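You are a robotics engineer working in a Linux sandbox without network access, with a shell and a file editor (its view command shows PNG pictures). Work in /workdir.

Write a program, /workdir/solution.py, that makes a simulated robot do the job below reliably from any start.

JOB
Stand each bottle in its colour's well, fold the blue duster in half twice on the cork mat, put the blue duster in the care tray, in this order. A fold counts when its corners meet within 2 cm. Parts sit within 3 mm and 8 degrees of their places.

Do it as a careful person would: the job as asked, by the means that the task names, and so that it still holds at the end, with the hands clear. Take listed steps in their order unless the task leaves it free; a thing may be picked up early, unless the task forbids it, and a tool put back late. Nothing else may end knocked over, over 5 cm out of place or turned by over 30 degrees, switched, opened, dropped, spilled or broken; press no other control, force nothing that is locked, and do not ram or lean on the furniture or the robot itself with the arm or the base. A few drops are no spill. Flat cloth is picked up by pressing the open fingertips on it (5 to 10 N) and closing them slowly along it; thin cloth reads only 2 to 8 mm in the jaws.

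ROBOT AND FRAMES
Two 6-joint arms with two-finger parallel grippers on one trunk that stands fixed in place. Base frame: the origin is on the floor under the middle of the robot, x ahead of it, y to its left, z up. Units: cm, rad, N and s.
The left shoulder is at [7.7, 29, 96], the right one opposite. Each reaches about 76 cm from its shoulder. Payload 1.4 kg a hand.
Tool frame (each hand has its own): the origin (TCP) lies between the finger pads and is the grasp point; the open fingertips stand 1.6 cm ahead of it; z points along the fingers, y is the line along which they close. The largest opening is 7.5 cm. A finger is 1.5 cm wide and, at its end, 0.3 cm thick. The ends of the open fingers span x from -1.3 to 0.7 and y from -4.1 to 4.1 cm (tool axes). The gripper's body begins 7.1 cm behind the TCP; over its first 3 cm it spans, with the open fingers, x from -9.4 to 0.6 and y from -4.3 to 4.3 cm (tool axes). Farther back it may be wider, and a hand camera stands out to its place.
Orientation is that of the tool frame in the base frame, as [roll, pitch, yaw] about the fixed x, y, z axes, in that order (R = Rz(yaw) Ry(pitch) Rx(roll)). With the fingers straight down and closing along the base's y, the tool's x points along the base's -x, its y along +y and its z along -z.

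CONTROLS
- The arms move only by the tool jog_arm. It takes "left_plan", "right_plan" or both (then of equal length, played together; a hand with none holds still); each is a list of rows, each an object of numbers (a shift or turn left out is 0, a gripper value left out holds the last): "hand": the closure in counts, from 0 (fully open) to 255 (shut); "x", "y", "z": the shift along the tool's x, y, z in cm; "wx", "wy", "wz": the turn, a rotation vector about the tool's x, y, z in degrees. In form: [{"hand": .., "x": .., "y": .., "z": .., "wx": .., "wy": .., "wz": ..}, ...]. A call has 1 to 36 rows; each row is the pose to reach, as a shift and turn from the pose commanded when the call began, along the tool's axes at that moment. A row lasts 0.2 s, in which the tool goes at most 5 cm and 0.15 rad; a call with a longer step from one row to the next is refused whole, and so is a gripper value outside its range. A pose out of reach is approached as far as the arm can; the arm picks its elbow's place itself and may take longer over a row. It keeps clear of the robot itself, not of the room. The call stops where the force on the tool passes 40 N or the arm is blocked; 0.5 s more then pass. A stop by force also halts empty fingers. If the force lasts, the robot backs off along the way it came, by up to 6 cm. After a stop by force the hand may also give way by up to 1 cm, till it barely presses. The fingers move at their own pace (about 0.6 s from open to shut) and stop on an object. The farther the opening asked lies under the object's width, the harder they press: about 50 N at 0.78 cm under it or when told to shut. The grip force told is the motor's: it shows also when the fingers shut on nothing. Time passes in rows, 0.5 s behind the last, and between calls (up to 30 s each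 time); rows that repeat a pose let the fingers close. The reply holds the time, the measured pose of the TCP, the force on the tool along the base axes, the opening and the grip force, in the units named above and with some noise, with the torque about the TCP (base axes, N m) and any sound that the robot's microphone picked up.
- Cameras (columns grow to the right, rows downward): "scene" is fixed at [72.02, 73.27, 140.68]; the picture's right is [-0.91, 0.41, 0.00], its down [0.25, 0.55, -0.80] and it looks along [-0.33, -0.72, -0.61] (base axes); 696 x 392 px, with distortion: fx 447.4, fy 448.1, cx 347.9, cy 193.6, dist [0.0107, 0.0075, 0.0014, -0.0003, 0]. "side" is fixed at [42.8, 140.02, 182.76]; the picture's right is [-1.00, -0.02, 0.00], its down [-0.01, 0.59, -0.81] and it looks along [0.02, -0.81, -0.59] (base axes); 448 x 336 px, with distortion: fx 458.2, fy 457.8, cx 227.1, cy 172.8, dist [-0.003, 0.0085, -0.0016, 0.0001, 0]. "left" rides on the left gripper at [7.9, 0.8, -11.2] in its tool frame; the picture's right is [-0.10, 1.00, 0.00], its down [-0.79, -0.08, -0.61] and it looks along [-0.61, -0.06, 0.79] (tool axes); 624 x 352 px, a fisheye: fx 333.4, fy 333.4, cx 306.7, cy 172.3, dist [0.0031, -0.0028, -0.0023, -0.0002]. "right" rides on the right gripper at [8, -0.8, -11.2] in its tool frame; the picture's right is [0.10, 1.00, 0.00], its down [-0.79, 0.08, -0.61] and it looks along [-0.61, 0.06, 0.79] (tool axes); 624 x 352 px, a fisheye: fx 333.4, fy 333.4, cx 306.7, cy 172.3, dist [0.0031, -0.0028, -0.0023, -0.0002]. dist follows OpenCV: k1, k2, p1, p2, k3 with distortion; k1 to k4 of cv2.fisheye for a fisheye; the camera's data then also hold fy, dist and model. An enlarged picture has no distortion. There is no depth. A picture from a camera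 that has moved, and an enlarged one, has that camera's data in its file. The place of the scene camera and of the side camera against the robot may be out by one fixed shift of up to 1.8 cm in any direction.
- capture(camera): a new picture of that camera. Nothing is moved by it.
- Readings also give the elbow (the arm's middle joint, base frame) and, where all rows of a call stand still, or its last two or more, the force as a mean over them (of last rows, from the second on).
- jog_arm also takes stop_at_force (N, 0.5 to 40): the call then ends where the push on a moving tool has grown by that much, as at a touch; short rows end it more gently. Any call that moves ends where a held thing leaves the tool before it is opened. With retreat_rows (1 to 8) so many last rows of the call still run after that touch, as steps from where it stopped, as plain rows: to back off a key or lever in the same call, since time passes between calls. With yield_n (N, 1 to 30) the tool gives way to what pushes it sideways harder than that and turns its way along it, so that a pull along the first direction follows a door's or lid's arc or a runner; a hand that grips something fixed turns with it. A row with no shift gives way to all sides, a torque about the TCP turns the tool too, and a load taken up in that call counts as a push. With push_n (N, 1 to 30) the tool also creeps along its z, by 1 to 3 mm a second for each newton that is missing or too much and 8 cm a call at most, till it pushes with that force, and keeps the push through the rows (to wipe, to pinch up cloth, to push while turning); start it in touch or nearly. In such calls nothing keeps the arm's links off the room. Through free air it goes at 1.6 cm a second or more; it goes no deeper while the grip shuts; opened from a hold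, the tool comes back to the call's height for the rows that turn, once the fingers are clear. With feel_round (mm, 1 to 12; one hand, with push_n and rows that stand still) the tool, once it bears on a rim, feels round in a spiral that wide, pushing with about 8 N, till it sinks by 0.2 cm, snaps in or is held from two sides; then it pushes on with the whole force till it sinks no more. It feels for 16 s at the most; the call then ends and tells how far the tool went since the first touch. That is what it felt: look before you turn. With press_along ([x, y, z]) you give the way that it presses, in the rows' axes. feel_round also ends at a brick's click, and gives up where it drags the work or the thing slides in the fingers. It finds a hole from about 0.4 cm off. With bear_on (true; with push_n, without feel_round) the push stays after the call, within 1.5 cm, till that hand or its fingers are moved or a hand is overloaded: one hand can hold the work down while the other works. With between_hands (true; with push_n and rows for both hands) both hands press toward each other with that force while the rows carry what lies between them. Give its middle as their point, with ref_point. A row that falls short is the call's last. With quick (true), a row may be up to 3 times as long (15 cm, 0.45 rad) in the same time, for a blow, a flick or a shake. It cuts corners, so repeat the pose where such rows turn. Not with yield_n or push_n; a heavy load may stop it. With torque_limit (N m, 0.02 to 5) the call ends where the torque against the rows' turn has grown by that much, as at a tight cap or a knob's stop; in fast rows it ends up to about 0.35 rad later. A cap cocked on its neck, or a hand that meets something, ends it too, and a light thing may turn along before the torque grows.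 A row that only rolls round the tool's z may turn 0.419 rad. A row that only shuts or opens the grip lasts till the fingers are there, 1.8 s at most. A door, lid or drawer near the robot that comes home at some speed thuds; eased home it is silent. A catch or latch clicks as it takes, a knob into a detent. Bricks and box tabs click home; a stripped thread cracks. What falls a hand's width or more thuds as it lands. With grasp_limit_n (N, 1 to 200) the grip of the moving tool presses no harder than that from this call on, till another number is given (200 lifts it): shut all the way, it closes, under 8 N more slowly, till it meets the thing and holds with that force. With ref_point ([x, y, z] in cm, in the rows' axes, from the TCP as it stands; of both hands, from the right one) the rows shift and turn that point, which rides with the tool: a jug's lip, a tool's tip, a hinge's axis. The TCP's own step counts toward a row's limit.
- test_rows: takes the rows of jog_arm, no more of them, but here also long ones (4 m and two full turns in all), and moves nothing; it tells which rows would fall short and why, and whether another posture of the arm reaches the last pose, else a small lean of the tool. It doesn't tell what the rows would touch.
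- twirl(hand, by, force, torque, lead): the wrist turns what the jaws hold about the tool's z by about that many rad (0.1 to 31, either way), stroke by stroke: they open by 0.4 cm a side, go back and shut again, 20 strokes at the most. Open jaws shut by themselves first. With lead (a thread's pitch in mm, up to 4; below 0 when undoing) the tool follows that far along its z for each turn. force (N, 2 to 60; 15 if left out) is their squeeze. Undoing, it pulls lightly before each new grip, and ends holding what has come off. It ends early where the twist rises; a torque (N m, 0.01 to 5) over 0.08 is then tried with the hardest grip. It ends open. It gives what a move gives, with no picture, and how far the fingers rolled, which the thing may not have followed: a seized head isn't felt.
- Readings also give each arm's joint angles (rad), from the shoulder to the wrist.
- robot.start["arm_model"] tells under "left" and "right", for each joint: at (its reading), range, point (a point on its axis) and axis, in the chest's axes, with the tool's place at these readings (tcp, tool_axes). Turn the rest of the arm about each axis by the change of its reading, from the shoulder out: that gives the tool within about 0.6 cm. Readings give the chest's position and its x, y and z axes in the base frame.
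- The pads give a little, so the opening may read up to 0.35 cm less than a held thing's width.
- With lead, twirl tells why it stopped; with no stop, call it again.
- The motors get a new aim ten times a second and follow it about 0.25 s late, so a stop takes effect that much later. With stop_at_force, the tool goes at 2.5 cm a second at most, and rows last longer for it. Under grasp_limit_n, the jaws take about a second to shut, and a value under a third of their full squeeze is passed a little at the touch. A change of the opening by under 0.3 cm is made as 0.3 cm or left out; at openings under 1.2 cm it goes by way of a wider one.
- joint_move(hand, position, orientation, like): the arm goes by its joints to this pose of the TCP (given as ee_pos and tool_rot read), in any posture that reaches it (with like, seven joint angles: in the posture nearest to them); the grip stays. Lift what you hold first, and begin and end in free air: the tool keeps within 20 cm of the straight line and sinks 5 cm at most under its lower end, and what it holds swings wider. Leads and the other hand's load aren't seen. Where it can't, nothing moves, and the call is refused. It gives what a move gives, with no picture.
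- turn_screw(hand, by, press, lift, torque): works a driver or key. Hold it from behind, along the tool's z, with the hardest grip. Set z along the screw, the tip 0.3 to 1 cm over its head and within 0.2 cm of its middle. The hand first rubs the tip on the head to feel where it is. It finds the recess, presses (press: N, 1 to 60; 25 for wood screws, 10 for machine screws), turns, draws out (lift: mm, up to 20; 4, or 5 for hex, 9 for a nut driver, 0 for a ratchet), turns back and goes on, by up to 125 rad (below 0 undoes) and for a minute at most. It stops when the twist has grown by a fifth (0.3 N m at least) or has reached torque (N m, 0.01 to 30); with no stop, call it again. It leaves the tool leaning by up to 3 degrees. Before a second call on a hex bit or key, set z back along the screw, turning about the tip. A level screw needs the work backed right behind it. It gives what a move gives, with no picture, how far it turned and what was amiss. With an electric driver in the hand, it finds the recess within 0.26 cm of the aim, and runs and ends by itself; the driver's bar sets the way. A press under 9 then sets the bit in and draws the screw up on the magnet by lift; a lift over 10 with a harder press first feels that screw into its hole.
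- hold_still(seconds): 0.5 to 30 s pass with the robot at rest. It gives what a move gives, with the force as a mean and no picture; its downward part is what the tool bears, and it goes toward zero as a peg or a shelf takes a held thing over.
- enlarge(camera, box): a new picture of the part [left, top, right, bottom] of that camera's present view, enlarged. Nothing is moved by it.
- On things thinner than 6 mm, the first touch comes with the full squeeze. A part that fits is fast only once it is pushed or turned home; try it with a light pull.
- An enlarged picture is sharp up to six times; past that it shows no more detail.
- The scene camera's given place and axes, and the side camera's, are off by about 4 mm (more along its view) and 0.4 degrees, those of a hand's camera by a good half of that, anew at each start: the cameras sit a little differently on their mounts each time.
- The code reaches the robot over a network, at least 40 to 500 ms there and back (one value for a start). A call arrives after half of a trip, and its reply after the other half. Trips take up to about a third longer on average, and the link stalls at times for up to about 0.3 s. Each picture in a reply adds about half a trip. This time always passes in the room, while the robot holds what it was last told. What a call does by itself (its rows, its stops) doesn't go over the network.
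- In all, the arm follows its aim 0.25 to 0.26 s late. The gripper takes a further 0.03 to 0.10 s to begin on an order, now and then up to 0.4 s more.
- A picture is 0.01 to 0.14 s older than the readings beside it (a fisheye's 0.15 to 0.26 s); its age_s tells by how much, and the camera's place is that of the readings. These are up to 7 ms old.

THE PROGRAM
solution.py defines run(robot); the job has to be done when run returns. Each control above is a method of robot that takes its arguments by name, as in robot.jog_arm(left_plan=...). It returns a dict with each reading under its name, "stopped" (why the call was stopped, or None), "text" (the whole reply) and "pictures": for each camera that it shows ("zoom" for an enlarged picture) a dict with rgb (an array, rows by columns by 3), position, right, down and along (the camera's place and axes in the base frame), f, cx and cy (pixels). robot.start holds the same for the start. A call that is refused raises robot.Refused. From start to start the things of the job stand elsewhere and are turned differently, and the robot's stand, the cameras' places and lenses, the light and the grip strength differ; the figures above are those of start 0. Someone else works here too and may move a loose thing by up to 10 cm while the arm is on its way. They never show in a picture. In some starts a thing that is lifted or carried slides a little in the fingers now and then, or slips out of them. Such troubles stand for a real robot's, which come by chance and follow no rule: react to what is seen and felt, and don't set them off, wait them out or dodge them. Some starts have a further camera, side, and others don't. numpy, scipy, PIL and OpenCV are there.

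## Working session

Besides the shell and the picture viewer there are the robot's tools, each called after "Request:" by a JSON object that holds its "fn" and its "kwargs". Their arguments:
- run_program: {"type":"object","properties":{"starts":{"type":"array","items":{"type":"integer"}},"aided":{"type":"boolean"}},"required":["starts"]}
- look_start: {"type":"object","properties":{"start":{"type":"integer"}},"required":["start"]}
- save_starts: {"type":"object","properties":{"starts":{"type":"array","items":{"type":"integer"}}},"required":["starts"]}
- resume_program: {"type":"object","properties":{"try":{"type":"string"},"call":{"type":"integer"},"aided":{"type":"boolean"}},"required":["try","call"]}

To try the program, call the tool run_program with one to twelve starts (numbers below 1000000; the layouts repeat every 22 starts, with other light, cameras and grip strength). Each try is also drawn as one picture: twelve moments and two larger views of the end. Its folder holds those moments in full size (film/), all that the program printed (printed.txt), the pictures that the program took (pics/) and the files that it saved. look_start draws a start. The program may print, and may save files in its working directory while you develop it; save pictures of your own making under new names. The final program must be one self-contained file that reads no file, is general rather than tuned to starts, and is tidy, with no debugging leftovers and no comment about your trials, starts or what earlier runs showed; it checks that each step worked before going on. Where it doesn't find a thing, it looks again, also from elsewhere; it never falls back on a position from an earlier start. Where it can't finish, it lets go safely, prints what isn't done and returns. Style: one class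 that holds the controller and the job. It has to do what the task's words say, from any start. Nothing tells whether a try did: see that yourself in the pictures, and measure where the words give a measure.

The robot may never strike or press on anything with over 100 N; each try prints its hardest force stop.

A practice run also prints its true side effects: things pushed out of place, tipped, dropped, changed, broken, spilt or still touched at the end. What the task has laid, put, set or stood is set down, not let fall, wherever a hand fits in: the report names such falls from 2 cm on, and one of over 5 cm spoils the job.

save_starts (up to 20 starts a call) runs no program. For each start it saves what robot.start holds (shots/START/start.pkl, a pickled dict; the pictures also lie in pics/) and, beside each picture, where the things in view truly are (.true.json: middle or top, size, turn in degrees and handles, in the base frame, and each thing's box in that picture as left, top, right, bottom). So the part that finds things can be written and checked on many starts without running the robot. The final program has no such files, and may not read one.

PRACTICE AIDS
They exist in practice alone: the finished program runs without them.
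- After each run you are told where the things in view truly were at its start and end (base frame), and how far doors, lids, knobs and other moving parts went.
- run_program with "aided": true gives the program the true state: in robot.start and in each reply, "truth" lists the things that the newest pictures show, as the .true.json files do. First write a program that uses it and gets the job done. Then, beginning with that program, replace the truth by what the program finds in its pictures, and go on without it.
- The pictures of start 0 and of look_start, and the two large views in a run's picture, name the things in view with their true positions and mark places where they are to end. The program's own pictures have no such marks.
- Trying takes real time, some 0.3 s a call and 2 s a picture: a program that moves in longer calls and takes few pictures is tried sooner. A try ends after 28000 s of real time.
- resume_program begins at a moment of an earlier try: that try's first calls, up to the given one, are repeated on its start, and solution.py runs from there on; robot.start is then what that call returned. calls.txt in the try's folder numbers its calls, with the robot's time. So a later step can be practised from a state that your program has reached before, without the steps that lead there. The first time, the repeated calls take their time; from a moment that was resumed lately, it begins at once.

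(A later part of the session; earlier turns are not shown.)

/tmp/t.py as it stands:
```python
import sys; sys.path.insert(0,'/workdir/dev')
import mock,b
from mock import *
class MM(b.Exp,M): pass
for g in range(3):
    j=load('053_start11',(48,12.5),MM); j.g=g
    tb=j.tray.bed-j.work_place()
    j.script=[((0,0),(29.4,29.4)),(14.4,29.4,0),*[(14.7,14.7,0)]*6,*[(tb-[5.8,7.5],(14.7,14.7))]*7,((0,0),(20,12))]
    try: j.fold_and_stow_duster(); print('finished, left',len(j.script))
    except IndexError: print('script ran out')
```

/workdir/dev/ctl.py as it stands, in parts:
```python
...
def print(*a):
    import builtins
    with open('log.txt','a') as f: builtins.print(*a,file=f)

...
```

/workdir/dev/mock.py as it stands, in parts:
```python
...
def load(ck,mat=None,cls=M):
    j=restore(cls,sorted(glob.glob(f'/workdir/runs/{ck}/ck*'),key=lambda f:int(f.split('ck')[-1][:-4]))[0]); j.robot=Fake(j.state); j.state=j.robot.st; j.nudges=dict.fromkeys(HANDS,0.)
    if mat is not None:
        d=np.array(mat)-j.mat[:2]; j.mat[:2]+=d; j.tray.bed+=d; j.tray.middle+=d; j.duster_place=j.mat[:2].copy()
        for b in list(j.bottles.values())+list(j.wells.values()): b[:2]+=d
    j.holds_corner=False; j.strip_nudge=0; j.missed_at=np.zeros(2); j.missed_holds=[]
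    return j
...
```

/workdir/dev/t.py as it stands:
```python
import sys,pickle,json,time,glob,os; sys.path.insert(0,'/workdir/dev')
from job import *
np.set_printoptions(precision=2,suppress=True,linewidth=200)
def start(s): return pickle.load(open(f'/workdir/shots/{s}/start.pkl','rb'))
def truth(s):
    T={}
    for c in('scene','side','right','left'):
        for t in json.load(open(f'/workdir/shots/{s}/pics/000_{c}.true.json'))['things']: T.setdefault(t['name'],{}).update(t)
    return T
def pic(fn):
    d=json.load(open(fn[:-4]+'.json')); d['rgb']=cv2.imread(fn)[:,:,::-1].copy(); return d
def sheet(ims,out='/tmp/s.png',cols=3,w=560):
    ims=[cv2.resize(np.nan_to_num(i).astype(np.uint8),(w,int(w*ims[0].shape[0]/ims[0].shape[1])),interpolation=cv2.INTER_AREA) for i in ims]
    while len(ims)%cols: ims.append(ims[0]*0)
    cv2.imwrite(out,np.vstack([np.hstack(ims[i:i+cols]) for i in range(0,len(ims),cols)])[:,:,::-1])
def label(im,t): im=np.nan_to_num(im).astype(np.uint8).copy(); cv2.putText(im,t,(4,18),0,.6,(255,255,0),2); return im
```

```bash
cd /workdir; cat src/30_ctl.py; cat src/20_outline.py
```

```text
class CareKitJob:
    """The controller of both arms and the job that they do."""

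    def __init__(self, robot):
        self.robot = robot
        self.state = robot.start
        chest = np.array(self.state["chest position"])
        self.arms = {h: arm_geometry(self.state["arm_model"][h], chest) for h in HANDS}
        self.errors = {h: np.zeros(len(ARM_SPREAD)) for h in HANDS}
        self.edges_seen = {h: [] for h in HANDS}
        self.fixed = [name for name in robot.start["pictures"] if name not in HANDS]
        self.errors.update({name: np.zeros(6) for name in self.fixed})
        self.gains = {name: np.ones(3, np.float32) for name in self.errors}
        self.views = {name: self.make_view(name, picture)
                      for name, picture in robot.start["pictures"].items()}
        self.mounts = {h: (self.views[h].given[0] - self.reading(h)[0]) @ self.reading(h)[1] for h in HANDS}
        self.mat = self.mat_yaw = self.bench = self.duster_place = None
        self.bottles, self.wells, self.seated, self.tray = {}, {}, set(), None
        self.dropped, self.lying, self.grip, self.missed_holds = set(), {}, None, []
        self.holds_corner, self.missed_at = False, np.zeros(2)
        self.nudges, self.strip_nudge = dict.fromkeys(HANDS, 0.0), 0.0

    # ------------------------------------------------------------ cameras and calibration

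    def make_view(self, name, picture):
        axes = np.array([picture[key] for key in ("right", "down", "along")], float).T
        view = SimpleNamespace(
            name=name, rgb=picture["rgb"] * self.gains[name],
            given=(np.array(picture["position"], float), Rotation.from_matrix(axes).as_matrix()),
            focal=np.array([picture["f"], picture.get("fy", picture["f"])]),
            centre=np.array([picture["cx"], picture["cy"]]),
            dist=np.array(picture.get("dist", np.zeros(5)), float),
            fisheye=picture.get("model") == "fisheye",
            tool=self.reading(name) if name in HANDS else None)
        return self.locate(view)

    def camera_pose(self, view, error):
        position, axes = view.given
        if view.tool is None:
            return position + error[:3], turn(error[3:]) @ axes
        real = true_pose(self.arms[view.name], error, *view.tool)
        mount = view.tool[1].T
        return (real[0] + real[1] @ (mount @ (position - view.tool[0]) + error[15:18]),
                real[1] @ turn(error[18:]) @ mount @ axes)

    def locate(self, view):
        view.position, view.axes = self.camera_pose(view, self.errors[view.name])
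        return view

    def mat_corners(self):
        return at_height(rectangle(self.mat, self.mat_yaw, MAT_SIDE), self.mat[2])

    def find_mat(self):
        """Search the fixed cameras' pictures for a cork square, then fit it and them exactly."""
        step, chest = 0.6, np.array(self.state["chest position"])
        grid = plane_grid(chest + [50, 0, 0], 66, step)
        cells = plane_grid(np.zeros(2), 0.62 * MAT_SIDE, step)
        best = -np.inf
        for z in chest[2] - np.arange(10, 36, 1.5):
            warm = sum(np.nan_to_num(np.clip(sample(
                warmth(self.views[name].rgb), project(self.views[name], at_height(grid, z))),
                0.02, 0.2) - 0.11) for name in self.fixed).astype(np.float32)
            for yaw in np.radians(np.arange(-12, 13, 3)):
                depth = MAT_SIDE / 2 - abs(cells @ turn(UP * yaw)[:2, :2]).max(-1)
                template = np.sign(depth) * (abs(depth) < 2.5)
                score = cv2.filter2D(warm, -1, template.astype(np.float32))
                if score.max() > best:
                    best = score.max()
                    self.mat = at_height(grid.reshape(-1, 2)[score.argmax()], z)
                    self.mat_yaw = yaw
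        for reach in (14, 6, 3):
            self.fit_mat(reach)
        self.bench, self.duster_place = self.mat[2] - MAT_THICKNESS, self.mat[:2]

    def balance(self, view):
        """Set a camera's colour gains so that the bench round the mat comes out mid grey."""
        corners = rectangle(self.mat, self.mat_yaw, MAT_SIDE + 4)
        band = np.linspace(corners, np.roll(corners, 1, 0), 40)
        values = np.nan_to_num(sample(view.rgb, project(view, at_height(band, self.bench))))
        values = values[(abs(warmth(values)) < 0.13) & (values.sum(-1) > 150)]
        if len(values) > 10:
            gain = (125 / np.median(values, 0)).astype(np.float32)
            self.gains[view.name] *= gain
            view.rgb *= gain

    def look(self, name):
        """A new picture. One from a hand is taken once the arm has stopped swinging, and also
        refines that arm's calibration."""
        for _ in range(5):
            time.sleep(STEADYING_TIME * (name in HANDS))
            view = self.make_view(name, self.robot.capture(camera=name)["pictures"][name])
            if name not in HANDS:
                break
            if norm(view.tool[0] + view.tool[1] @ self.mounts[name] - view.given[0]) < 0.15:
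                self.calibrate(view)
                break
            self.state = self.robot.hold_still(seconds=0.7)
        self.views[name] = view
        return view

    def look_closer(self, name, points):
        """An enlarged picture that holds these points, as far as the camera sees them."""
        size = self.views[name].rgb.shape[1::-1]
        pixels = project(self.views[name], points).reshape(-1, 2)
        low, high = np.clip([pixels.min(0), pixels.max(0)], 0, size)
        if (high - low).min() < 12:
            return self.look(name)
        reply = self.robot.enlarge(camera=name, box=[int(edge) for edge in (*low, *high)])
        return self.make_view(name, reply["pictures"]["zoom"])

    def fit_mat(self, reach):
        middle, yaw = self.mat, self.mat_yaw
        seen = {name: mat_edge_rays(self.views[name], self.mat_corners(), reach)
                for name in self.fixed}
        seen = {name: edges for name, edges in seen.items() if edges}
        if not seen:
            raise Unfinished("the cork mat was not found")

        def misfit(x):
            parts = [x[4:] / np.tile(CAMERA_SPREAD, len(seen))]
            for error, (name, (rays, ends)) in zip(x[4:].reshape(-1, 6), seen.items()):
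                moved = (ends - middle) @ turn(UP * x[3]).T + middle + x[:3]
                miss = edge_misfit(*self.camera_pose(self.views[name], error), rays, moved)
                parts.append(np.arcsinh(miss / 0.5))
            return np.concatenate(parts)

        start = np.concatenate([np.zeros(4)] + [self.errors[name] for name in seen])
        x = least_squares(misfit, start, x_scale="jac").x
        self.mat, self.mat_yaw = middle + x[:3], yaw + x[3]
        for error, name in zip(x[4:].reshape(-1, 6), seen):
            self.errors[name] = error
            self.locate(self.views[name])

    def calibrate(self, view):
        """Refine an arm's errors by the mat's edges in one more picture of its camera."""
        hand, seen = view.name, self.edges_seen[view.name]

        def misfit(x, pictures):
            error = x * ARM_SPREAD
            return np.concatenate([x] + [
                np.arcsinh(edge_misfit(*self.camera_pose(v, error), *edges)) * 3 / len(edges[0]) ** 0.5
                for v, edges in pictures])

        seen[:] = seen[:4] + seen[4:][-6:]
        for reach in (36, 12, 4) if not seen else (16, 5) if len(seen) < 4 else (6,):
            edges = mat_edge_rays(view, self.mat_corners(), reach)
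            if edges is None:
                return
            fit = least_squares(misfit, self.errors[hand] / ARM_SPREAD,
                                args=(seen + [(view, edges)],), max_nfev=12)
            self.errors[hand] = fit.x * ARM_SPREAD
            self.locate(view)
        seen.append((view, edges))

    # ------------------------------------------------------------ moving

    def reading(self, hand):
        return (np.array(self.state[hand + "_ee_pos"], float),
                Rotation.from_euler("xyz", self.state[hand + "_tool_rot"]).as_matrix())

    def pose(self, hand):
        return true_pose(self.arms[hand], self.errors[hand], *self.reading(hand))

    def opening(self, hand):
        return self.state[hand + "_gripper_width"]

    def jog(self, plans, **options):
        self.state = self.robot.jog_arm(**{h + "_plan": rows for h, rows in plans.items()}, **options)
        return self.state["stopped"] or ("out of reach" if "out of reach" in self.state["text"] else None)

    def move(self, paths, speed=4.0, opening=None, **options):
        """Lead hands in step along straight lines through world poses, `speed` cm a row; they
        start and stop at half of that, to swing less.

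        Returns why the robot stopped early, or None."""
        begin = {hand: self.reading(hand) for hand in paths}
        track = {hand: [begin[hand]] for hand in paths}
        stops = list(zip(*paths.values()))
        for goals in stops:
            legs = {}
            for hand, goal in zip(paths, goals):
                position, axes = read_pose(self.arms[hand], self.errors[hand], *goal)
                start = track[hand][-1]
                legs[hand] = start, position - start[0], turn_vector(start[1].T @ axes)
            count = int(max(max(norm(shift) / speed, norm(spin) / 0.14)
                            for _, shift, spin in legs.values())) + 1
            parts = np.unique([*range(1, count + 1), *[0.5] * (goals is stops[0]),
                               *[count - 0.5] * (goals is stops[-1])]) / count
            for hand, (start, shift, spin) in legs.items():
                track[hand] += [(start[0] + shift * part, start[1] @ turn(spin * part)) for part in parts]
        for first in range(0, len(track[hand]) - 1, 36):
            plans = {}
            for hand, poses in track.items():
                origin, axes = poses[first]
                plans[hand] = [make_row(axes.T @ (p - origin), turn_vector(axes.T @ r), opening)
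                               for p, r in poses[first + 1:first + 37]]
            if stopped := self.jog(plans, **options):
                return stopped
        return None

    def shift(self, hand, by, **options):
        position, axes = self.pose(hand)
        return self.move({hand: [(position + by, axes)]}, **options)

    def settle(self, goals, within=0.12):
        """Work off what the soft joints leave of the way to these poses."""
        for _ in range(4):
            off = {hand: [goal] for hand, goal in goals.items()
                   if norm(self.pose(hand)[0] - goal[0]) > within}
            if not off or self.move(off):
                return

    def set_fingers(self, hands, opening, **options):
        return self.jog({hand: [make_row(opening=opening)] for hand in hands}, **options)

    def margins(self, hand, pose):
        """How far a world pose stays from the arm's limits, its camera from the robot's body,
        and the right arm from the wall at the bench's end."""
        arm, error = self.arms[hand], self.errors[hand]
        real = true_pose(arm, error, *pose)
        position, axes = 2 * pose[0] - real[0], pose[1] @ real[1].T @ pose[1]
        camera = position + axes @ HAND_BALLS[-1, :3] - arm.base
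        shelf = max(camera[0] - SHELF_CORNER[0], camera[2] - SHELF_CORNER[1])
        column = max(norm(camera[:2]) - COLUMN_CORNER[0], camera[2] - COLUMN_CORNER[1])
        wall = 8.0
        if hand == "right":
            centres, radii = arm_corners(arm, *pose)
            wall = (centres[:, 1] - radii).min() - self.mat[1] + WALL_FROM_MAT_MIDDLE
        return np.append(inverse(arm, position, axes)[1], [shelf / 8, column / 8, wall / 8])

    def margin(self, hand, pose):
        return self.margins(hand, pose).min()

    def outward(self, hand, point):
        return bearing(point[:2] - self.arms[hand].base[:2])

    def reachable(self, hand, position, tilt=0.3, roll=0.0, heading=None):
        """The pose at this place whose lean is nearest to `tilt` and well within reach."""
        heading = self.outward(hand, position) if heading is None else heading
        poses = [(np.asarray(position, float), tool_axes(heading, lean, roll))
                 for lean in sorted(np.arange(0, 1.7, 0.06), key=lambda lean: abs(lean - tilt))]
        return max(poses, key=lambda pose: min(self.margin(hand, pose), 0.14))

    def body(self, hand, pose, opening):
        """Centres and radii of balls that hold the fingers, the hand and the forearm."""
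        finger = FINGER_BALLS + [0, opening / 2, 0, 0]
        balls = np.r_[finger, finger * [1, -1, 1, 1], HAND_BALLS]
        arm = self.arms[hand]
        points = forward(arm, inverse(arm, *pose)[0])[2]
        return (np.r_[pose[0] + balls[:, :3] @ pose[1].T, np.linspace(points[3], points[2], 5)],
                np.r_[balls[:, 3], [4.5] * 5])

    def ground(self, place):
        """The point under a place on the tray's floor, the mat or the bench."""
        if abs((place[:2] - self.mat[:2]) @ turn(UP * self.mat_yaw)[:2, :2]).max() < MAT_SIDE / 2:
            return at_height(place, self.mat[2])
        local = abs((place[:2] - self.tray.middle) @ turn(UP * self.tray.yaw)[:2, :2])
        return at_height(place, self.bench + TRAY_FLOOR * (local < TRAY_SIZE / 2).all())

    def past_rim(self, places):
        """How far places are inside the tray's bed (above 0) or outside the tray (below 0)."""
        axes = turn(UP * self.tray.yaw)[:2, :2]
        inside = BED_SIDE / 2 - abs((places[..., :2] - self.tray.bed) @ axes).max(-1)
        outside = abs((places[..., :2] - self.tray.middle) @ axes) - TRAY_SIZE / 2
        return np.maximum(inside, 0) - norm(np.maximum(outside, 0))

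    def clearance(self, centres, radii, ignore=None):
        """Least gap between balls and the bench, the tray and the bottles."""
        gaps = [centres[:, 2] - self.bench]
        if self.tray is not None:
            past = self.past_rim(centres)
            gaps += [np.hypot(past, np.maximum(gaps[0] - TRAY_HEIGHT, 0)), gaps[0] - TRAY_FLOOR * (past > 0)]
        for colour, foot in self.bottles.items():
            if colour != ignore:
                aside, above = norm(centres[:, :2] - foot[:2]), centres[:, 2] - foot[2]
                for radius, top in ((BOTTLE_RADIUS, CAP_SPAN[0]), (CAP_RADIUS, CAP_SPAN[1])):
                    gaps.append(norm(np.maximum(np.c_[aside - radius, above - top], 0)))
        return (np.min(gaps, 0) - radii).min()

    def gaps(self, poses):
        """Gaps between the arms at these poses; a hand without one stays where it is."""
        return gaps_between(*(arm_corners(self.arms[hand], *(poses.get(hand) or self.pose(hand)))
                              for hand in HANDS))

    def stances_for(self, places, wishes, start=None, level=()):
        """Stances near to those wished that put hands' fingertips at each of these sets of points,
        within reach and clear of each other and the room, and what they lack of that.

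        A hand without a point stays where it is. A `level` one has both fingertips equally high."""
        hands = list(places[0])
        still = {hand: self.pose(hand) for hand in HANDS if hand not in hands}

        def misfit(x):
            stances, soft, hard = dict(zip(hands, x.reshape(-1, 3))), [], []
            for hand, stance in stances.items():
                soft += [*(stance - wishes[hand]) * [1, 1, 1 + (hand in level)],
                         20 * (hand in level) * stance_axes(stance)[2, 1]]
            for tips in places:
                poses = {hand: self.tip_pose(tips[hand], stances[hand]) for hand in hands}
                for hand, (position, axes) in poses.items():
                    hard += [*(25 * (SPARE_MARGINS - self.margins(hand, (position, axes)))),
                             1.2 - self.clearance(position + HAND_BALLS[:, :3] @ axes.T, HAND_BALLS[:, 3])]
                hard += list(HANDS_APART - self.gaps(poses | still))
            return np.r_[soft, np.maximum(hard, 0)]

        def descend(x):
            fit = least_squares(lambda change: misfit(x + change), 0 * x, x_scale=0.3, ftol=1e-3, max_nfev=30)
            return fit.cost, x + fit.x, fit.fun

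        guesses = [[start[hand]] if start else
                   [wishes[hand] + np.r_[lean * direction(self.outward(hand, tip)), 0] for lean in (0, 0.7)]
                   for hand, tip in places[0].items()]
        _, best, misfits = min((descend(np.concatenate(guess)) for guess in itertools.product(*guesses)),
                               key=lambda fit: fit[0])
        return dict(zip(hands, best.reshape(-1, 3))), misfits[4 * len(hands):].max()

    @staticmethod
    def tip_pose(tip, stance):
        axes = stance_axes(stance)
        return tip - axes @ FINGERTIP, axes

    def tip(self, hand):
        position, axes = self.pose(hand)
        return position + axes @ FINGERTIP

    def stance(self, hand):
        position, axes = self.pose(hand)
        stance, outward = stance_of(axes), self.outward(hand, position)
        return np.r_[stance[:2], outward + wrap(stance[2] - outward)]

    def lead(self, ways, wishes=None, speed=3.5, **options):
        """Lead fingertips in step along straight lines through points, while the hands turn
        evenly into the stances wished."""
        if not ways:
            return None
        first = {hand: self.stance(hand) for hand in ways}
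        wishes = wishes or {hand: upright(stance[2]) for hand, stance in first.items()}
        points = np.array([[self.tip(hand), *way] for hand, way in ways.items()])
        turns = max(norm(wishes[hand] - first[hand]) for hand in ways)
        lengths = norm(np.diff(points, axis=1)).max(0) + 0.01
        counts = (lengths * max(1 / 7, turns / lengths.sum() / 0.5)).astype(int) + 1
        steps = np.concatenate([np.linspace(points[:, k], points[:, k + 1], count + 1)[1:]
                                for k, count in enumerate(counts)])
        stances, paths = first, {hand: [] for hand in ways}
        changes = {hand: (wishes[hand] - first[hand]) / len(steps) for hand in ways}
        for k, step in enumerate(steps, 1):
            tips = dict(zip(ways, step))
            stances = self.stances_for([tips], {hand: first[hand] + k * changes[hand] for hand in ways},
                                       {hand: stances[hand] + changes[hand] * UP for hand in ways})[0]
            for hand in ways:
                paths[hand].append(self.tip_pose(tips[hand], stances[hand]))
        return self.move(paths, speed=speed, **options)

    def joint_path(self, hand, goal, paces):
        """Poses along a turn of all joints, arched upward as far as the way needs. With `paces`
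        under 1 the arm swings and the wrist rolls early, over 1 late."""
        def room(pose):
            return min(self.clearance(*self.body(hand, pose, 5)), 3 + 8 * self.margins(hand, pose)[-3:].min())

        arm, start = self.arms[hand], self.pose(hand)
        first, last = inverse(arm, *start)[0], inverse(arm, *goal)[0]
        parts = np.linspace(0, 1, 13)[1:-1]
        enough, paths = min(3.0, room(start), room(goal)) - 0.3, []
        for lift in (0, 0.12, 0.25, 0.4, 0.55):
            joints = first + parts[:, None] ** np.r_[paces[0], [1] * 4, paces[1]] * (last - first)
            joints[:, 1] -= lift * np.sin(np.pi * parts) ** 0.5
            path = [forward(arm, angles)[:2] for angles in joints]
            paths.append((min(map(room, path)), path))
            if paths[-1][0] > enough:
                break
        return max(paths, key=lambda option: option[0])[1] + [goal]

    def travel(self, goals, opening=None):
        """Move hands through free air to these poses, past each other."""
        options = []
        for paces in itertools.product((1, 3, 0.4), (1, 0.3, 3)):
            paths = {hand: self.joint_path(hand, goal, paces) for hand, goal in goals.items()}
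            gaps = [self.gaps(dict(zip(paths, poses))).min() for poses in zip(*paths.values())]
            options.append((min(gaps), paces, paths))
            if min(gaps) > min(HANDS_APART, gaps[0], gaps[-1]) - 0.3:
                break
        _, paces, paths = max(options, key=lambda option: option[0])
        length = max(norm(self.pose(h)[0] - goal[0]) + 30 * norm(turn_vector(self.pose(h)[1].T @ goal[1]))
                     for h, goal in goals.items())
        every = 2 if length > 60 or paces != (1, 1) else 3 if length > 20 else 6
        return self.move({hand: path[every - 1::every] for hand, path in paths.items()},
                         speed=4.8, opening=opening)

    def lookout(self, hand, heading, out=22.0, height=23.0):
        """A pose near the shoulder from which the hand's camera overlooks the bench."""
        place = self.arms[hand].base[:2] + out * direction(heading)
        place[1] = max(place[1], self.mat[1] - WALL_FROM_MAT_MIDDLE + 12)
        return self.reachable(hand, at_height(place, self.bench + height), 0.0)

    def park(self, *hands, heading=0.1):
        self.travel({hand: self.lookout(hand, heading) for hand in hands}, FULL_OPENING)

    def get_bearings(self):
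        """Find the mat and calibrate the cameras and the arms by it."""
        self.find_mat()
        for hand in HANDS:
            self.calibrate(self.views[hand])
        for view in self.views.values():
            self.balance(view)
        toward = {hand: self.outward(hand, self.mat) for hand in HANDS}
        for left, right in (((toward["left"] - 0.2, 33, 17), (toward["right"] - 0.25, 36, 21)),
                            ((toward["left"] + 0.3, 22, 23), (toward["right"] - 0.5, 22, 23))):
            self.travel({"left": self.lookout("left", *left), "right": self.lookout("right", *right)})
            for hand in HANDS:
                self.look(hand)

# ---------------------------------------------------------------- the duster's outline

def make_map(grid, mask, unseen):
    """The duster seen from above: its area, its outline, the tips of that, the box round it, and
    how far the outline stays behind each corner of the box."""
    depth = MAP_STEP * ndimage.gaussian_filter(
        ndimage.distance_transform_edt(mask) - ndimage.distance_transform_edt(~mask), 1)

    def depth_at(points):
        cells = np.moveaxis((points - grid[0, 0])[..., ::-1] / MAP_STEP, -1, 0)
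        return ndimage.map_coordinates(depth, cells.reshape(2, -1), order=1,
                                       mode="nearest").reshape(cells.shape[1:])

    contour = max(cv2.findContours(mask.astype(np.uint8), cv2.RETR_EXTERNAL,
                                   cv2.CHAIN_APPROX_NONE)[0], key=len)
    outline = grid[0, 0] + MAP_STEP * contour[::-1, 0]
    ahead, behind = (np.roll(outline, steps, 0) - outline for steps in (-11, 11))
    angles = np.arctan2((across(ahead) * behind).sum(1), (ahead * behind).sum(1)) % (2 * np.pi)
    angles = ndimage.gaussian_filter1d(angles, 1.5, mode="wrap")
    sharpest = angles == ndimage.minimum_filter1d(angles, 21, mode="wrap")
    hidden = unseen & (abs(depth + 0.7) < 0.25)
    cut_off = ndimage.uniform_filter(1.0 * hidden, 15)[contour[::-1, 0, 1], contour[::-1, 0, 0]] > 0.06
    area = mask.sum() * MAP_STEP ** 2
    box = box_round(outline, area)
    return SimpleNamespace(
        grid=grid, mask=mask, depth_at=depth_at, outline=outline, angles=angles, area=area, box=box,
        tips=np.flatnonzero(sharpest & (angles < 2.6) & ~cut_off), middle=grid[mask].mean(0),
        hidden=hidden.sum() * MAP_STEP ** 2 / 0.5,
        shortfalls={shares: ((outline - box.at(*shares)) @ inward_from(box, shares)).min()
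                    for shares in ((1, 1), (1, 0), (0, 1), (0, 0))})


def box_round(outline, area):
    """The rectangle round an outline: its sides' ways and lengths, how well it is filled, and a
    function that gives its points by their shares of the way ahead and to the left."""
    angle = wrap(np.radians(cv2.minAreaRect(outline.astype(np.float32))[2]), np.pi / 2)
    ways = np.array([direction(angle), across(direction(angle))])
    low, high = np.percentile(outline @ ways.T, [8, 92], axis=0)
    return SimpleNamespace(ahead=ways[0], left=ways[1], size=high - low, filled=area / np.prod(high - low),
                           at=lambda *shares: (low + shares * (high - low)) @ ways)


def inward_from(box, shares):
    """The way in from a corner of a box."""
    return unit((0.5 - np.array(shares)) @ np.array([box.ahead, box.left]))


def has_size(box, size, filled):
    return box.filled > filled and (abs(box.size - size) < SIZE_TOLERANCE).all()


def untidiness(duster):
    """How far the twice folded duster's outline is from a square with one sharp free corner.
    Layers that lie askew notch that corner, widen the box and leave a part of it empty."""
    return max(duster.shortfalls[1, 1], 25 * (1 - duster.box.filled), abs(duster.box.size - HALF_SIDE).max() - 0.6)


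def scoop(rim, inward, bite, width, facing=None, step=0.0, end=0.0):
    """A pinch at the rim: one finger holds the cloth down, the other comes from the bare mat.

    For several layers that one is kept lower by `step`. With an `end` wider than `width` it
    strokes outward instead."""
    return SimpleNamespace(anchor=rim + bite * inward, inward=inward, width=width, end=end, facing=facing,
                           slide=1.0, step=step, push=PINCH_FORCE - (step > 0), sight=5, lean=np.zeros(2))


def ridge(place, along, width, lean=0.0):
    """A pinch in which both fingers slide, and push up a ridge between them. The hand may `lean`
    along it."""
    return SimpleNamespace(anchor=place, inward=across(along), width=width, end=0.0, facing=bearing(along),
                           slide=0.0, step=0.0, push=PINCH_FORCE, sight=17, lean=lean * along)


def spot_at_tip(duster, tip, bite):
    """A pinch along the middle of a tip of the outline."""
    point = duster.outline[tip]
    inward = unit(duster.grid[duster.mask & (norm(duster.grid - point) < 5)].mean(0) - point)
    return scoop(point, inward, bite, bite + 1.2)


def tips_by(duster, cost):
    """The tips of the outline, in the order of a cost of their places and of their bluntness."""
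    costs = cost(duster.outline[duster.tips]) + 4 * np.maximum(duster.angles[duster.tips] - 1.8, 0)
    return [tip for tip_cost, tip in sorted(zip(costs, duster.tips)) if tip_cost < costs.min() + 6]
```

```bash
cd /workdir; cat dev/harness.py; cat dev/f2.py; python3 dev/f2.py 2>&1 | tail -45
```

```text
import sys,pickle,time,traceback,os; sys.path.insert(0,'/workdir/dev')
from job import *
np.set_printoptions(precision=2,suppress=True,linewidth=200)
def fmt(v):
    if isinstance(v,(float,np.floating)): return f'{v:.2f}'
    if isinstance(v,dict): return '{'+', '.join(f'{k}: {fmt(x)}' for k,x in v.items())+'}'
    if isinstance(v,(tuple,list)): return '('+', '.join(fmt(x) for x in v)+')'
    return str(v)
class Spy:
    def __init__(s,robot,n=0):
        s.r=robot; s.start=robot.start; s.Refused=robot.Refused; s.n=n; s.truth={}; s.f=open('log.txt','w'); s.t=0; s.see(robot.start); s.calls=[('start',{},{k:v for k,v in robot.start.items() if k!='pictures'})]
    def see(s,rep):
        for t in rep.get('truth') or []: s.truth[t['name']]=dict(s.truth.get(t['name'],{}),**t,n=s.n)
    def __getattr__(s,name):
        def call(**k):
            s.n+=1
            rep=getattr(s.r,name)(**k); s.see(rep); s.t=rep.get('t',s.t)
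            s.calls.append((name,k,{a:b for a,b in rep.items() if a!='pictures'}))
            if name in('capture','enlarge'): s.f.write(f"  #{s.n} {name} {k['camera']}\n")
            else:
                hs=[h for h in HANDS if h+'_plan' in k or k.get('hand')==h] or HANDS
                o={a:b for a,b in k.items() if not a.endswith('_plan') and a!='press_along'}
                s.f.write(f"  #{s.n} t{rep.get('t')} {name} n={len(k.get(hs[0]+'_plan',[]))} {o or ''} "+' | '.join(f"{h[0]} {rep[h+'_ee_pos']} F{rep[h+'_contact_force']} w{rep[h+'_gripper_width']}" for h in hs)+(f" STOP {rep['stopped']}" if rep.get('stopped') else '')+''.join(' SHORT '+l[:5]+l[l.find('(row'):][:110] for l in rep['text'].split('\n') if 'out of reach' in l)+''.join(' LEANT '+l[:150] for l in rep['text'].split('\n') if 'leant' in l)+''.join(' SND '+l for l in rep['text'].split('\n') if 'sound' in l.lower() or 'hear' in l.lower())+'\n')
            s.f.flush(); return rep
        return call
class Dev(CareKitJob):
    def note(s,*v):
        s.robot.f.write(' '.join(fmt(x) for x in v)+'\n'); s.robot.f.flush()
    def aided(s): return 'own_corners' in s.robot.truth.get('blue duster',{})
    def get_bearings(s):
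        super().get_bearings()
        s.off=s.mat-np.array(s.robot.truth['cork mat']['top']) if 'cork mat' in s.robot.truth else np.zeros(3)
    def corners(s): return np.array(s.robot.truth['blue duster']['own_corners'])+s.off
    def duster_votes(s,view,grid):
        if getattr(s,'keep',None) is not None: s.keep.append(view)
        return super().duster_votes(view,grid)
    def look_at_duster(s,*a,**k):
        s.keep=[]; m=super().look_at_duster(*a,**k); views,s.keep=s.keep,None
        if m is None: s.note('MAP none'); return m
        s.note('MAP',s.robot.n,'t',s.state['t'],'area',m.area,'hidden',m.hidden,'size',m.box.size,'filled %.3f'%m.box.filled,'short',np.array(list(m.shortfalls.values())),'untidy',untidiness(m))
        k=s.corners() if s.aided() else None
        if k is not None: s.spread4('tray' if s.past_rim(m.middle)>0 else 'mat',m)
        tops=[np.nan_to_num(sample(v.rgb,project(v,at_height(plane_grid(m.grid[170,170],34,.1),s.mat[2]+.1)))).clip(0,255).astype(np.uint8) for v in views]
        pickle.dump(dict(mask=np.packbits(m.mask),shape=m.mask.shape,mat=np.r_[m.grid[170,170],s.mat[2]],corners=k,cams=[(v.name,v.position) for v in views],tops=[cv2.imencode('.jpg',t,[1,95])[1] for t in tops],truth=s.robot.truth.get('blue duster'),tray=s.tray),open(f'map{s.robot.n:03d}.pkl','wb'))
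        return m
    def spread4(s,tag,m):
        k=s.corners(); iu=np.triu_indices(4,1); d3=np.sort(norm(k[:,None]-k[None])[iu])
        s.note('EXP',tag,(k-s.mat).round(1).tolist(),'pairs',d3[1],'all',d3[5],'untidy',untidiness(m),'n',s.robot.truth['blue duster']['n'],s.robot.n)
def traced(name):
    def f(s,*a,**k):
        r=getattr(CareKitJob,name)(s,*a,**k); s.note('DID',name,[x for x in a if isinstance(x,str)],'->',r if isinstance(r,(bool,np.bool_,float,str,list,np.ndarray,type(None))) else '','t',s.state['t'],'w',s.opening('left'),s.opening('right')); return r
    return f
for name in 'take_bottle seat_bottle raise_bottle stand_bottles pinch shift_seen halves_seen hang spread iron_corners take_out fold_in_half lay_strip_again nip fold_strip draw_even push_corners_together square_up stow let_go_safely'.split():
    setattr(Dev,name,traced(name))
class Unused:
    def save(s,tag=''):
        d={k:v for k,v in s.__dict__.items() if k!='robot' and not callable(v)}
        d=pickle.loads(pickle.dumps(d))
        for v in list(d['views'].values()): v.rgb=v.rgb.astype(np.float16)
        for l in d['edges_seen'].values():
            for v,e in l:
                if not any(v is w for w in d['views'].values()): v.rgb=None
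        d['state']={k:v for k,v in d['state'].items() if k!='pictures'}
        pickle.dump((d,s.robot.n,s.robot.truth),open(f'ck{s.robot.n}{tag}.pkl','wb')); s.note('CHECKPOINT',s.robot.n,tag)
def restore(cls,fn,robot=None):
    d,n,truth=pickle.load(open(fn,'rb')); j=cls.__new__(cls); j.__dict__.update(d)
    for v in j.views.values(): v.rgb=v.rgb.astype(np.float32)
    if not hasattr(j,'nudges'): j.nudges=dict.fromkeys(HANDS,0.)
    if not hasattr(j,'mounts'): j.mounts={h:(j.views[h].given[0]-j.views[h].tool[0])@j.views[h].tool[1] for h in HANDS}
    if robot is not None: j.robot=Spy(robot,n); j.robot.truth={**truth,**j.robot.truth}; j.state=robot.start if 'left_ee_pos' in robot.start else j.state
    else: j.robot=SimpleNamespace(truth=truth,f=sys.stdout,n=n)
    return j
def guarded(job,f):
    t=time.time()
    try: f(); job.note('END ok',job.robot.t,time.time()-t)
    except Exception: job.note(traceback.format_exc()); print(traceback.format_exc()[-70:])
    pickle.dump(job.robot.calls,open('calls.pkl','wb'))

def resume(cls,robot,table):
    st=int(os.getcwd().split('start')[-1].split('_')[0]); return restore(cls,'/workdir/runs/'+table[st],robot)

def start_no(): return int(os.getcwd().split('start')[-1].split('_')[0])

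def pop():
    q=open('/workdir/queue.txt').read().strip().split('\n'); open('/workdir/queue.txt','w').write('\n'.join(q[1:])+'\n'); return eval(q[0])

def close(j,h,tag,size=5):
    p=j.tip(h); ax=j.pose(h)[1]; j.views[h].tool=j.reading(h)
    pic=j.robot.enlarge(camera=h,box=[200,90,420,214]) if h=='left' else j.robot.enlarge(camera=h,box=[196,90,416,214])
    k=j.corners(False); d=k-p; near=np.argsort(norm(d)); near=[i for i in near if norm(d[i])<7]
    u=unit(ax[:2,1]); j.note('STAGE',tag,'w',j.opening(h),'tip',(p-j.mat).round(1),*[f'c{i} y{d[i,:2]@u:.1f} x{d[i,:2]@across(u):.1f} z{k[i,2]-j.mat[2]:.1f}' for i in sorted(near)])
import glob,re,pickle,sys,os
from job import *
np.set_printoptions(precision=2,suppress=True,linewidth=220,sign=' ')
rows=[]
for r in sorted(glob.glob('/workdir/runs/09[89]*')):
    L=open(r+'/log.txt').read().split('\n')
    calls=pickle.load(open(r+'/calls.pkl','rb'))
    for i,l in enumerate(L):
        if l.startswith('DID nip'):
            j=i
            while not L[j].startswith('MAP ') and not (L[j].startswith('DID nip') and j<i): j-=1
            if not L[j].startswith('MAP '): continue
            seg=L[j:i+4]; n=int(L[j].split()[1])
            hv=[x for x in L[i:i+8] if x.startswith('DID halves')][0].split('->')[1].split(' t ')[0]
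            sh=[x for x in seg if x.startswith('DID shift_seen')][0].split('->')[1].split(' t ')[0]
            pn=[int(x.split()[0][1:]) for x in seg if 'push_n' in x][0]
            cap=[int(x.split()[0][1:]) for x in L[i:i+8] if 'capture left' in x][-1 if 'hold_still' in ''.join(L[i:i+4]) else 0]
            c0,c1,c2,c3=[calls[k][2] for k in (pn-1,pn,pn+1,pn+2)]
            P=[np.array(c['left_ee_pos']) for c in (c0,c1,c2,c3)]
            R=[Rotation.from_euler('xyz',c['left_tool_rot']).as_matrix() for c in (c0,c1,c2)]
            print(r[-3:],hv,'sh',sh,'at',P[0].round(1),'d',P[1]-P[0],'roll %.1f>%.1f'%(np.degrees(R[0][2,1]),np.degrees(R[1][2,1])),'pitch %.1f>%.1f'%(np.degrees(R[0][0,2]),np.degrees(R[1][0,2])),'F',np.array(c1['left_contact_force'])-c0['left_contact_force'],'w',c1['left_gripper_width'],c2['left_gripper_width'],c3['left_gripper_width'],pn,cap)
            rows.append((r,hv,pn,cap,n))
pickle.dump(rows,open('/tmp/f2.pkl','wb'))
233  (11.90, 12.40) sh  [0. 0.] at [ 37.4   6.8  76.6] d [ 0.42 -0.24 -0.54] roll -0.1>-0.6 pitch 1.1>1.6 F [ 0.1  1.8  8.1] w 0.44 0.44 0.44 236 244
264  (11.90, 13.20) sh  [0.2 0.2] at [ 38.3  16.8  77.2] d [ 0.27 -0.09 -1.07] roll -1.9>-1.9 pitch 2.1>2.3 F [ 0.   0.5  7.8] w 0.62 0.62 0.3 453 462
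265  (11.90, 11.90) sh  [0.2 0. ] at [ 38.2  12.   76.8] d [ 0.24  0.07 -0.7 ] roll 1.9>1.8 pitch 0.6>0.8 F [ 0.   2.   5.9] w 0.29 0.29 0.29 224 233
266  (12.80, 13.40) sh  [0. 0.] at [ 37.5  17.5  77.4] d [ 0.36 -0.1  -1.32] roll -4.3>-4.2 pitch -0.5>0.2 F [ 0.   0.7  7.6] w 0.79 0.79 0.76 317 325
267  (13.30, 12.90) sh  [0.2 0. ] at [ 39.1  12.5  76.8] d [ 0.31 -0.23 -0.7 ] roll -0.4>-0.8 pitch -1.0>-0.4 F [-0.8 -0.2  7.1] w 0.73 0.73 0.69 309 317
267  (13.50, 12.30) sh  [0. 0.] at [ 39.   12.7  76.9] d [ 0.43 -0.33 -0.83] roll -0.5>-1.4 pitch -1.1>-0.1 F [-0.4  0.2  8. ] w 0.26 0.26 0.26 359 368
269  (13.30, 12.00) sh  [ 0.2 -0.2] at [ 38.    3.   77.2] d [ 0.31 -0.46 -1.05] roll 0.8>-0.2 pitch -3.4>-2.6 F [-0.6  0.6  6.7] w 0.93 0.93 0.89 396 407
270  (12.30, 12.50) sh  [0.2 0. ] at [ 38.    6.9  76.7] d [ 0.33 -0.03 -0.59] roll -1.9>-2.1 pitch 1.3>1.7 F [-0.8  1.3  7.1] w 0.24 0.24 0.24 189 197
271  (12.20, 12.30) sh  [0.2 0. ] at [ 37.2  14.   76.9] d [ 0.17  0.06 -0.67] roll 2.5>2.2 pitch -5.2>-4.6 F [ 0.1  1.   6.9] w 0.39 0.39 0.39 206 214
271  (13.20, 11.70) sh  [0. 0.] at [ 37.7  13.1  77. ] d [ 0.21 -0.34 -0.8 ] roll 2.8>1.6 pitch -5.3>-4.4 F [ 0.3  0.7  8.5] w 0.42 0.42 0.42 532 540
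273  (12.00, 11.80) sh  [0. 0.] at [ 39.6  12.3  77. ] d [ 0.42 -0.11 -1.  ] roll -2.0>-2.1 pitch -1.2>-0.4 F [ 0.5  0.3  7.2] w 0.49 0.49 0.49 224 232
274  (12.00, 12.00) sh  [0.2 0. ] at [ 38.2  12.5  77.1] d [ 0.32 -0.16 -0.8 ] roll -0.2>-0.7 pitch 0.3>0.8 F [ 1.1 -0.8  1.3] w 0.59 0.27 0.27 189 197
275  (12.00, 12.60) sh  [ 0.2 -0.2] at [ 37.7   7.4  76.9] d [ 0.37 -0.23 -0.78] roll -0.6>-1.4 pitch -0.1>0.5 F [ 0.5 -0.4  7.9] w 0.9 0.9 0.85 265 273
281  (13.60, 12.10) sh  [0.  0.2] at [ 37.4   7.   77. ] d [ 0.39 -0.16 -1.  ] roll -0.2>-1.0 pitch 2.5>2.9 F [-2.4  0.6  6.4] w 0.26 0.26 0.26 216 224
281  (13.00, 10.60) sh  [0.  0.2] at [ 37.1   6.9  76.6] d [ 0.46 -0.38 -0.59] roll 0.6>-0.4 pitch 1.8>2.5 F [-2.3  0.6  7.7] w 0.26 0.26 0.26 257 265
286  (12.10, 13.50) sh  [0. 0.] at [ 38.5  17.   76.6] d [ 0.63 -0.3  -0.49] roll -1.6>-2.5 pitch 1.8>2.8 F [ 0.5 -0.3  7.3] w 0.32 0.32 0.32 301 309
287  (12.00, 12.00) sh  [0. 0.] at [ 37.9  12.4  76.6] d [ 0.19  0.06 -0.34] roll 2.5>2.2 pitch 0.5>0.6 F [-0.4 -0.5 -1. ] w 0.58 0.23 0.23 242 250
288  (13.80, 12.20) sh  [0. 0.] at [ 37.2  17.2  77.1] d [ 0.53 -0.27 -1.02] roll -4.0>-4.5 pitch -0.6>0.4 F [-1.   1.3  6.8] w 0.47 0.47 0.47 278 286
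288  (13.30, 11.50) sh  [0. 0.] at [ 37.4  17.   77.1] d [ 0.37 -0.3  -1.02] roll -4.0>-4.4 pitch -0.3>0.4 F [-0.9  0.9  9.1] w 0.81 0.81 0.78 325 333
289  (11.90, 11.90) sh  [0.2 0. ] at [ 37.4  12.8  77.1] d [-0.04  0.08 -0.71] roll -0.7>-0.5 pitch -1.3>-1.9 F [-0.4 -0.8 -0.1] w 1.13 0.31 0.31 289 297
291  (12.90, 13.40) sh  [ 0.  -0.2] at [ 37.4   3.4  77.4] d [ 0.21 -0.22 -1.2 ] roll 0.8>-0.0 pitch -3.3>-2.9 F [-1.2  1.9  5.7] w 0.28 0.28 0.28 265 273
291  (12.90, 13.10) sh  [ 0.  -0.2] at [ 37.6   2.8  77.3] d [ 0.39 -0.42 -1.17] roll 0.8>-0.4 pitch -3.5>-2.1 F [ 0.   0.2  7.3] w 0.28 0.28 0.28 315 323
291  (12.60, 12.90) sh  [0.2 0. ] at [ 37.9   3.1  77.4] d [ 0.16 -0.18 -1.2 ] roll 1.1>0.3 pitch -3.6>-3.0 F [-1.9  2.   7.6] w 0.25 0.25 0.25 356 365
292  (13.50, 11.00) sh  [0.2 0. ] at [ 38.3   6.6  77. ] d [ 0.22 -0.32 -0.88] roll -2.1>-2.8 pitch 1.8>2.0 F [-1.2  1.   7. ] w 0.27 0.27 0.27 284 292
293  (10.80, 13.50) sh  [0. 0.] at [ 38.   13.6  76.7] d [ 0.47 -0.43 -0.54] roll 2.6>1.7 pitch -5.8>-4.4 F [-0.2  0.5  7.1] w 0.27 0.27 0.27 238 246
294  (12.00, 12.50) sh  [0. 0.] at [ 37.7   6.4  77.2] d [ 0.41 -0.28 -0.96] roll -3.0>-3.8 pitch 1.2>1.9 F [-0.5 -0.1  8.6] w 0.3 0.3 0.3 212 220
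295  (12.20, 12.10) sh  [0. 0.] at [ 39.2  12.4  76.6] d [ 0.36 -0.19 -0.62] roll -1.8>-2.0 pitch -1.2>-0.3 F [ 0.5  1.1  7.5] w 0.25 0.25 0.25 381 389
296  (12.60, 13.30) sh  [0.  0.2] at [ 38.1  12.8  77.1] d [ 0.29  0.14 -1.09] roll -0.6>-0.9 pitch 0.7>1.3 F [-1.1  0.9  7.4] w 0.55 0.55 0.28 184 192
296  (12.00, 13.20) sh  [0.  0.2] at [ 38.2  13.5  77.1] d [ 0.33 -0.07 -1.06] roll -0.5>-0.8 pitch 0.6>1.1 F [-1.   1.4  6.9] w 0.36 0.36 0.36 243 252
297  (12.20, 11.90) sh  [0. 0.] at [ 39.3   7.6  76.6] d [ 0.17 -0.08 -0.46] roll -1.0>-1.1 pitch -0.0>0.1 F [-1.3  2.7  6.2] w 0.27 0.27 0.27 248 256
```

```bash
cd /workdir; cat dev/callpics.py; cat > dev/f2b.py <<'E'
import glob,re,pickle,sys,os
from job import *
np.set_printoptions(precision=2,suppress=True,linewidth=220,sign=' ')
rows=pickle.load(open('/tmp/f2.pkl','rb'))
out=[]
for r,hv,pn,cap,n in rows:
    calls=pickle.load(open(r+'/calls.pkl','rb'))
    l,rr=eval(hv)
    seq=[(k,calls[k][1],calls[k][2]) for k in range(pn,cap) if calls[k][0]=='jog_arm']
    nip=[k for k,a,b in seq if len(a['left_plan'])==7 and 'push_n' not in a and a['left_plan'][-1].get('hand')==255][0]
    P=lambda k:np.array(calls[k][2]['left_ee_pos'])
    out.append((P(nip)[2]-P(pn+1)[2],r[-3:],l,rr,l+rr,l-rr,P(pn)[2],P(pn+1)[2],P(nip-1)[2],P(nip)[:2]-P(pn+1)[:2],calls[nip][2]['left_gripper_width'],P(pn+2)[2]-P(pn+1)[2],P(pn+2)[:2]-P(pn+1)[:2]))
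for o in sorted(out,key=lambda o:o[0]): print('%.2f %s %.1f %.1f sum %.1f dif %5.1f contact %.2f %.2f nip %.2f'%o[:9],o[9],'w',o[10],'lift %.1f'%o[11],o[12])
E
cd dev; python3 f2b.py
```

```text
from t import *
import re
def call_pics(run):
    d=glob.glob(f'/workdir/runs/{run}')[0]
    calls=pickle.load(open(d+'/calls.pkl','rb'))
    fs=[f for f in sorted(glob.glob(d+'/pics/*.png'),key=lambda f:int(os.path.basename(f).split('_')[0])) if not os.path.basename(f).startswith('000')]
    ns=[i for i,c in enumerate(calls) if c[0] in('capture','enlarge')]
    log=open(d+'/log.txt').read(); first=int(re.search(r'#(\d+)',log).group(1))-1
    return {n+first:f for n,f in zip(ns,fs[len(fs)-len(ns):])},log
def before(run,tag):
    m,log=call_pics(run); out=[]; last=None
    for l in log.split('\n'):
        k=re.match(r'\s+#(\d+) (capture|enlarge)',l)
        if k: last=int(k.group(1))
        elif l.startswith(tag) and last in m: out.append((last,m[last],l))
    return out
def fit(im,w,h):
    s=min(w/im.shape[1],h/im.shape[0]); im=cv2.resize(im,None,fx=s,fy=s,interpolation=cv2.INTER_AREA); o=np.zeros((h,w,3),np.uint8); o[:im.shape[0],:im.shape[1]]=im; return o
if __name__=='__main__':
    cols=int(sys.argv[3]); w=1600//cols; h=int(w*float(sys.argv[4]) if len(sys.argv)>4 else w)
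    sheet([label(fit(np.clip(pic(f)['rgb']*1.3,0,255).astype(np.uint8),w,h),f"s{r.split('start')[1]} {n}") for r in sys.argv[1].split(',') for n,f,l in before(r,sys.argv[2])],cols=cols,w=w)
0.55 287 12.0 12.0 sum 24.0 dif   0.0 contact 76.31 76.22 nip 76.87 [ 5.92 -0.1 ] w 0.3 lift 4.1 [-0.62  0.16]
0.55 297 12.2 11.9 sum 24.1 dif   0.3 contact 76.13 76.12 nip 76.92 [ 6.12  0.36] w 0.38 lift 2.7 [-0.47  0.34]
0.64 293 10.8 13.5 sum 24.3 dif  -2.7 contact 76.20 76.20 nip 76.99 [ 5.92  0.11] w 0.39 lift 3.0 [-0.43  0.31]
0.69 233 11.9 12.4 sum 24.3 dif  -0.5 contact 76.07 76.07 nip 76.85 [ 5.75  0.35] w 0.41 lift 2.6 [-0.68  0.5 ]
0.71 281 13.6 12.1 sum 25.7 dif   1.5 contact 76.02 76.03 nip 76.99 [ 5.71  0.34] w 0.78 lift 2.7 [-0.71  0.43]
0.73 267 13.3 12.9 sum 26.2 dif   0.4 contact 76.07 76.07 nip 77.03 [ 5.81  0.36] w 0.33 lift 2.9 [-0.51  0.38]
0.76 275 12.0 12.6 sum 24.6 dif  -0.6 contact 76.15 76.15 nip 77.21 [ 5.79  0.53] w 0.35 lift 2.9 [-0.49  0.4 ]
0.81 271 12.2 12.3 sum 24.5 dif  -0.1 contact 76.21 76.21 nip 77.31 [ 5.91  0.02] w 0.39 lift 3.0 [-0.15 -0.02]
0.84 289 11.9 11.9 sum 23.8 dif   0.0 contact 76.35 76.26 nip 77.11 [ 6.08  0.5 ] w 0.31 lift 4.2 [-0.64  0.32]
0.86 273 12.0 11.8 sum 23.8 dif   0.2 contact 76.02 76.02 nip 77.06 [ 5.75  0.53] w 0.35 lift 2.7 [-0.4   0.22]
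0.86 296 12.0 13.2 sum 25.2 dif  -1.2 contact 76.04 76.04 nip 76.96 [ 5.71  0.21] w 0.32 lift 2.9 [-0.61  0.34]
0.88 265 11.9 11.9 sum 23.8 dif   0.0 contact 76.05 76.05 nip 76.90 [ 5.88  0.08] w 0.36 lift 2.8 [-0.53 -0.02]
0.89 267 13.5 12.3 sum 25.8 dif   1.2 contact 76.04 76.04 nip 76.95 [ 5.55  0.37] w 0.26 lift 2.9 [-0.54  0.37]
0.91 286 12.1 13.5 sum 25.6 dif  -1.4 contact 76.06 76.06 nip 76.74 [ 5.58  0.86] w 0.36 lift 3.0 [-0.94  0.48]
0.92 295 12.2 12.1 sum 24.3 dif   0.1 contact 76.01 76.01 nip 76.93 [ 5.78  0.18] w 0.32 lift 3.0 [-0.52  0.35]
0.95 281 13.0 10.6 sum 23.6 dif   2.4 contact 76.03 76.03 nip 77.05 [ 5.92  0.2 ] w 0.34 lift 2.8 [-0.53  0.42]
0.97 270 12.3 12.5 sum 24.8 dif  -0.2 contact 76.14 76.15 nip 77.04 [ 5.91  0.04] w 0.34 lift 2.8 [-0.54  0.26]
0.98 274 12.0 12.0 sum 24.0 dif   0.0 contact 76.34 76.26 nip 77.41 [ 5.68  0.47] w 0.3 lift 4.1 [-0.84  0.39]
0.99 291 12.6 12.9 sum 25.5 dif  -0.3 contact 76.20 76.20 nip 77.40 [ 5.87  0.41] w 0.31 lift 2.7 [-0.1   0.18]
0.99 294 12.0 12.5 sum 24.5 dif  -0.5 contact 76.20 76.20 nip 77.36 [ 5.99  0.78] w 0.3 lift 2.7 [-0.62  0.56]
0.99 296 12.6 13.3 sum 25.9 dif  -0.7 contact 76.05 76.05 nip 77.29 [ 5.71  0.09] w 0.28 lift 3.0 [-0.35  0.02]
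1.04 292 13.5 11.0 sum 24.5 dif   2.5 contact 76.11 76.12 nip 77.09 [ 5.64  0.62] w 0.34 lift 2.7 [-0.59  0.39]
1.10 271 13.2 11.7 sum 24.9 dif   1.5 contact 76.24 76.24 nip 77.39 [ 5.7   0.36] w 0.25 lift 2.9 [-0.29  0.3 ]
1.10 288 13.8 12.2 sum 26.0 dif   1.6 contact 76.07 76.07 nip 77.21 [ 5.64  0.6 ] w 0.25 lift 3.1 [-0.73  0.42]
1.11 291 12.9 13.4 sum 26.3 dif  -0.5 contact 76.20 76.20 nip 77.57 [ 5.97  0.36] w 0.34 lift 2.4 [-0.39  0.33]
1.13 264 11.9 13.2 sum 25.1 dif  -1.3 contact 76.08 76.08 nip 77.19 [ 5.81  0.39] w 0.38 lift 2.9 [-0.54  0.28]
1.14 288 13.3 11.5 sum 24.8 dif   1.8 contact 76.09 76.09 nip 77.26 [ 5.76  0.56] w 0.4 lift 3.2 [-0.72  0.44]
1.25 291 12.9 13.1 sum 26.0 dif  -0.2 contact 76.17 76.17 nip 77.61 [ 5.68  0.31] w 0.31 lift 2.5 [-0.47  0.31]
1.27 266 12.8 13.4 sum 26.2 dif  -0.6 contact 76.05 76.05 nip 77.55 [ 5.95  0.5 ] w 0.26 lift 3.2 [-0.49  0.29]
1.73 269 13.3 12.0 sum 25.3 dif   1.3 contact 76.19 76.19 nip 77.53 [ 5.77  0.48] w 0.3 lift 2.4 [-0.36  0.43]
```

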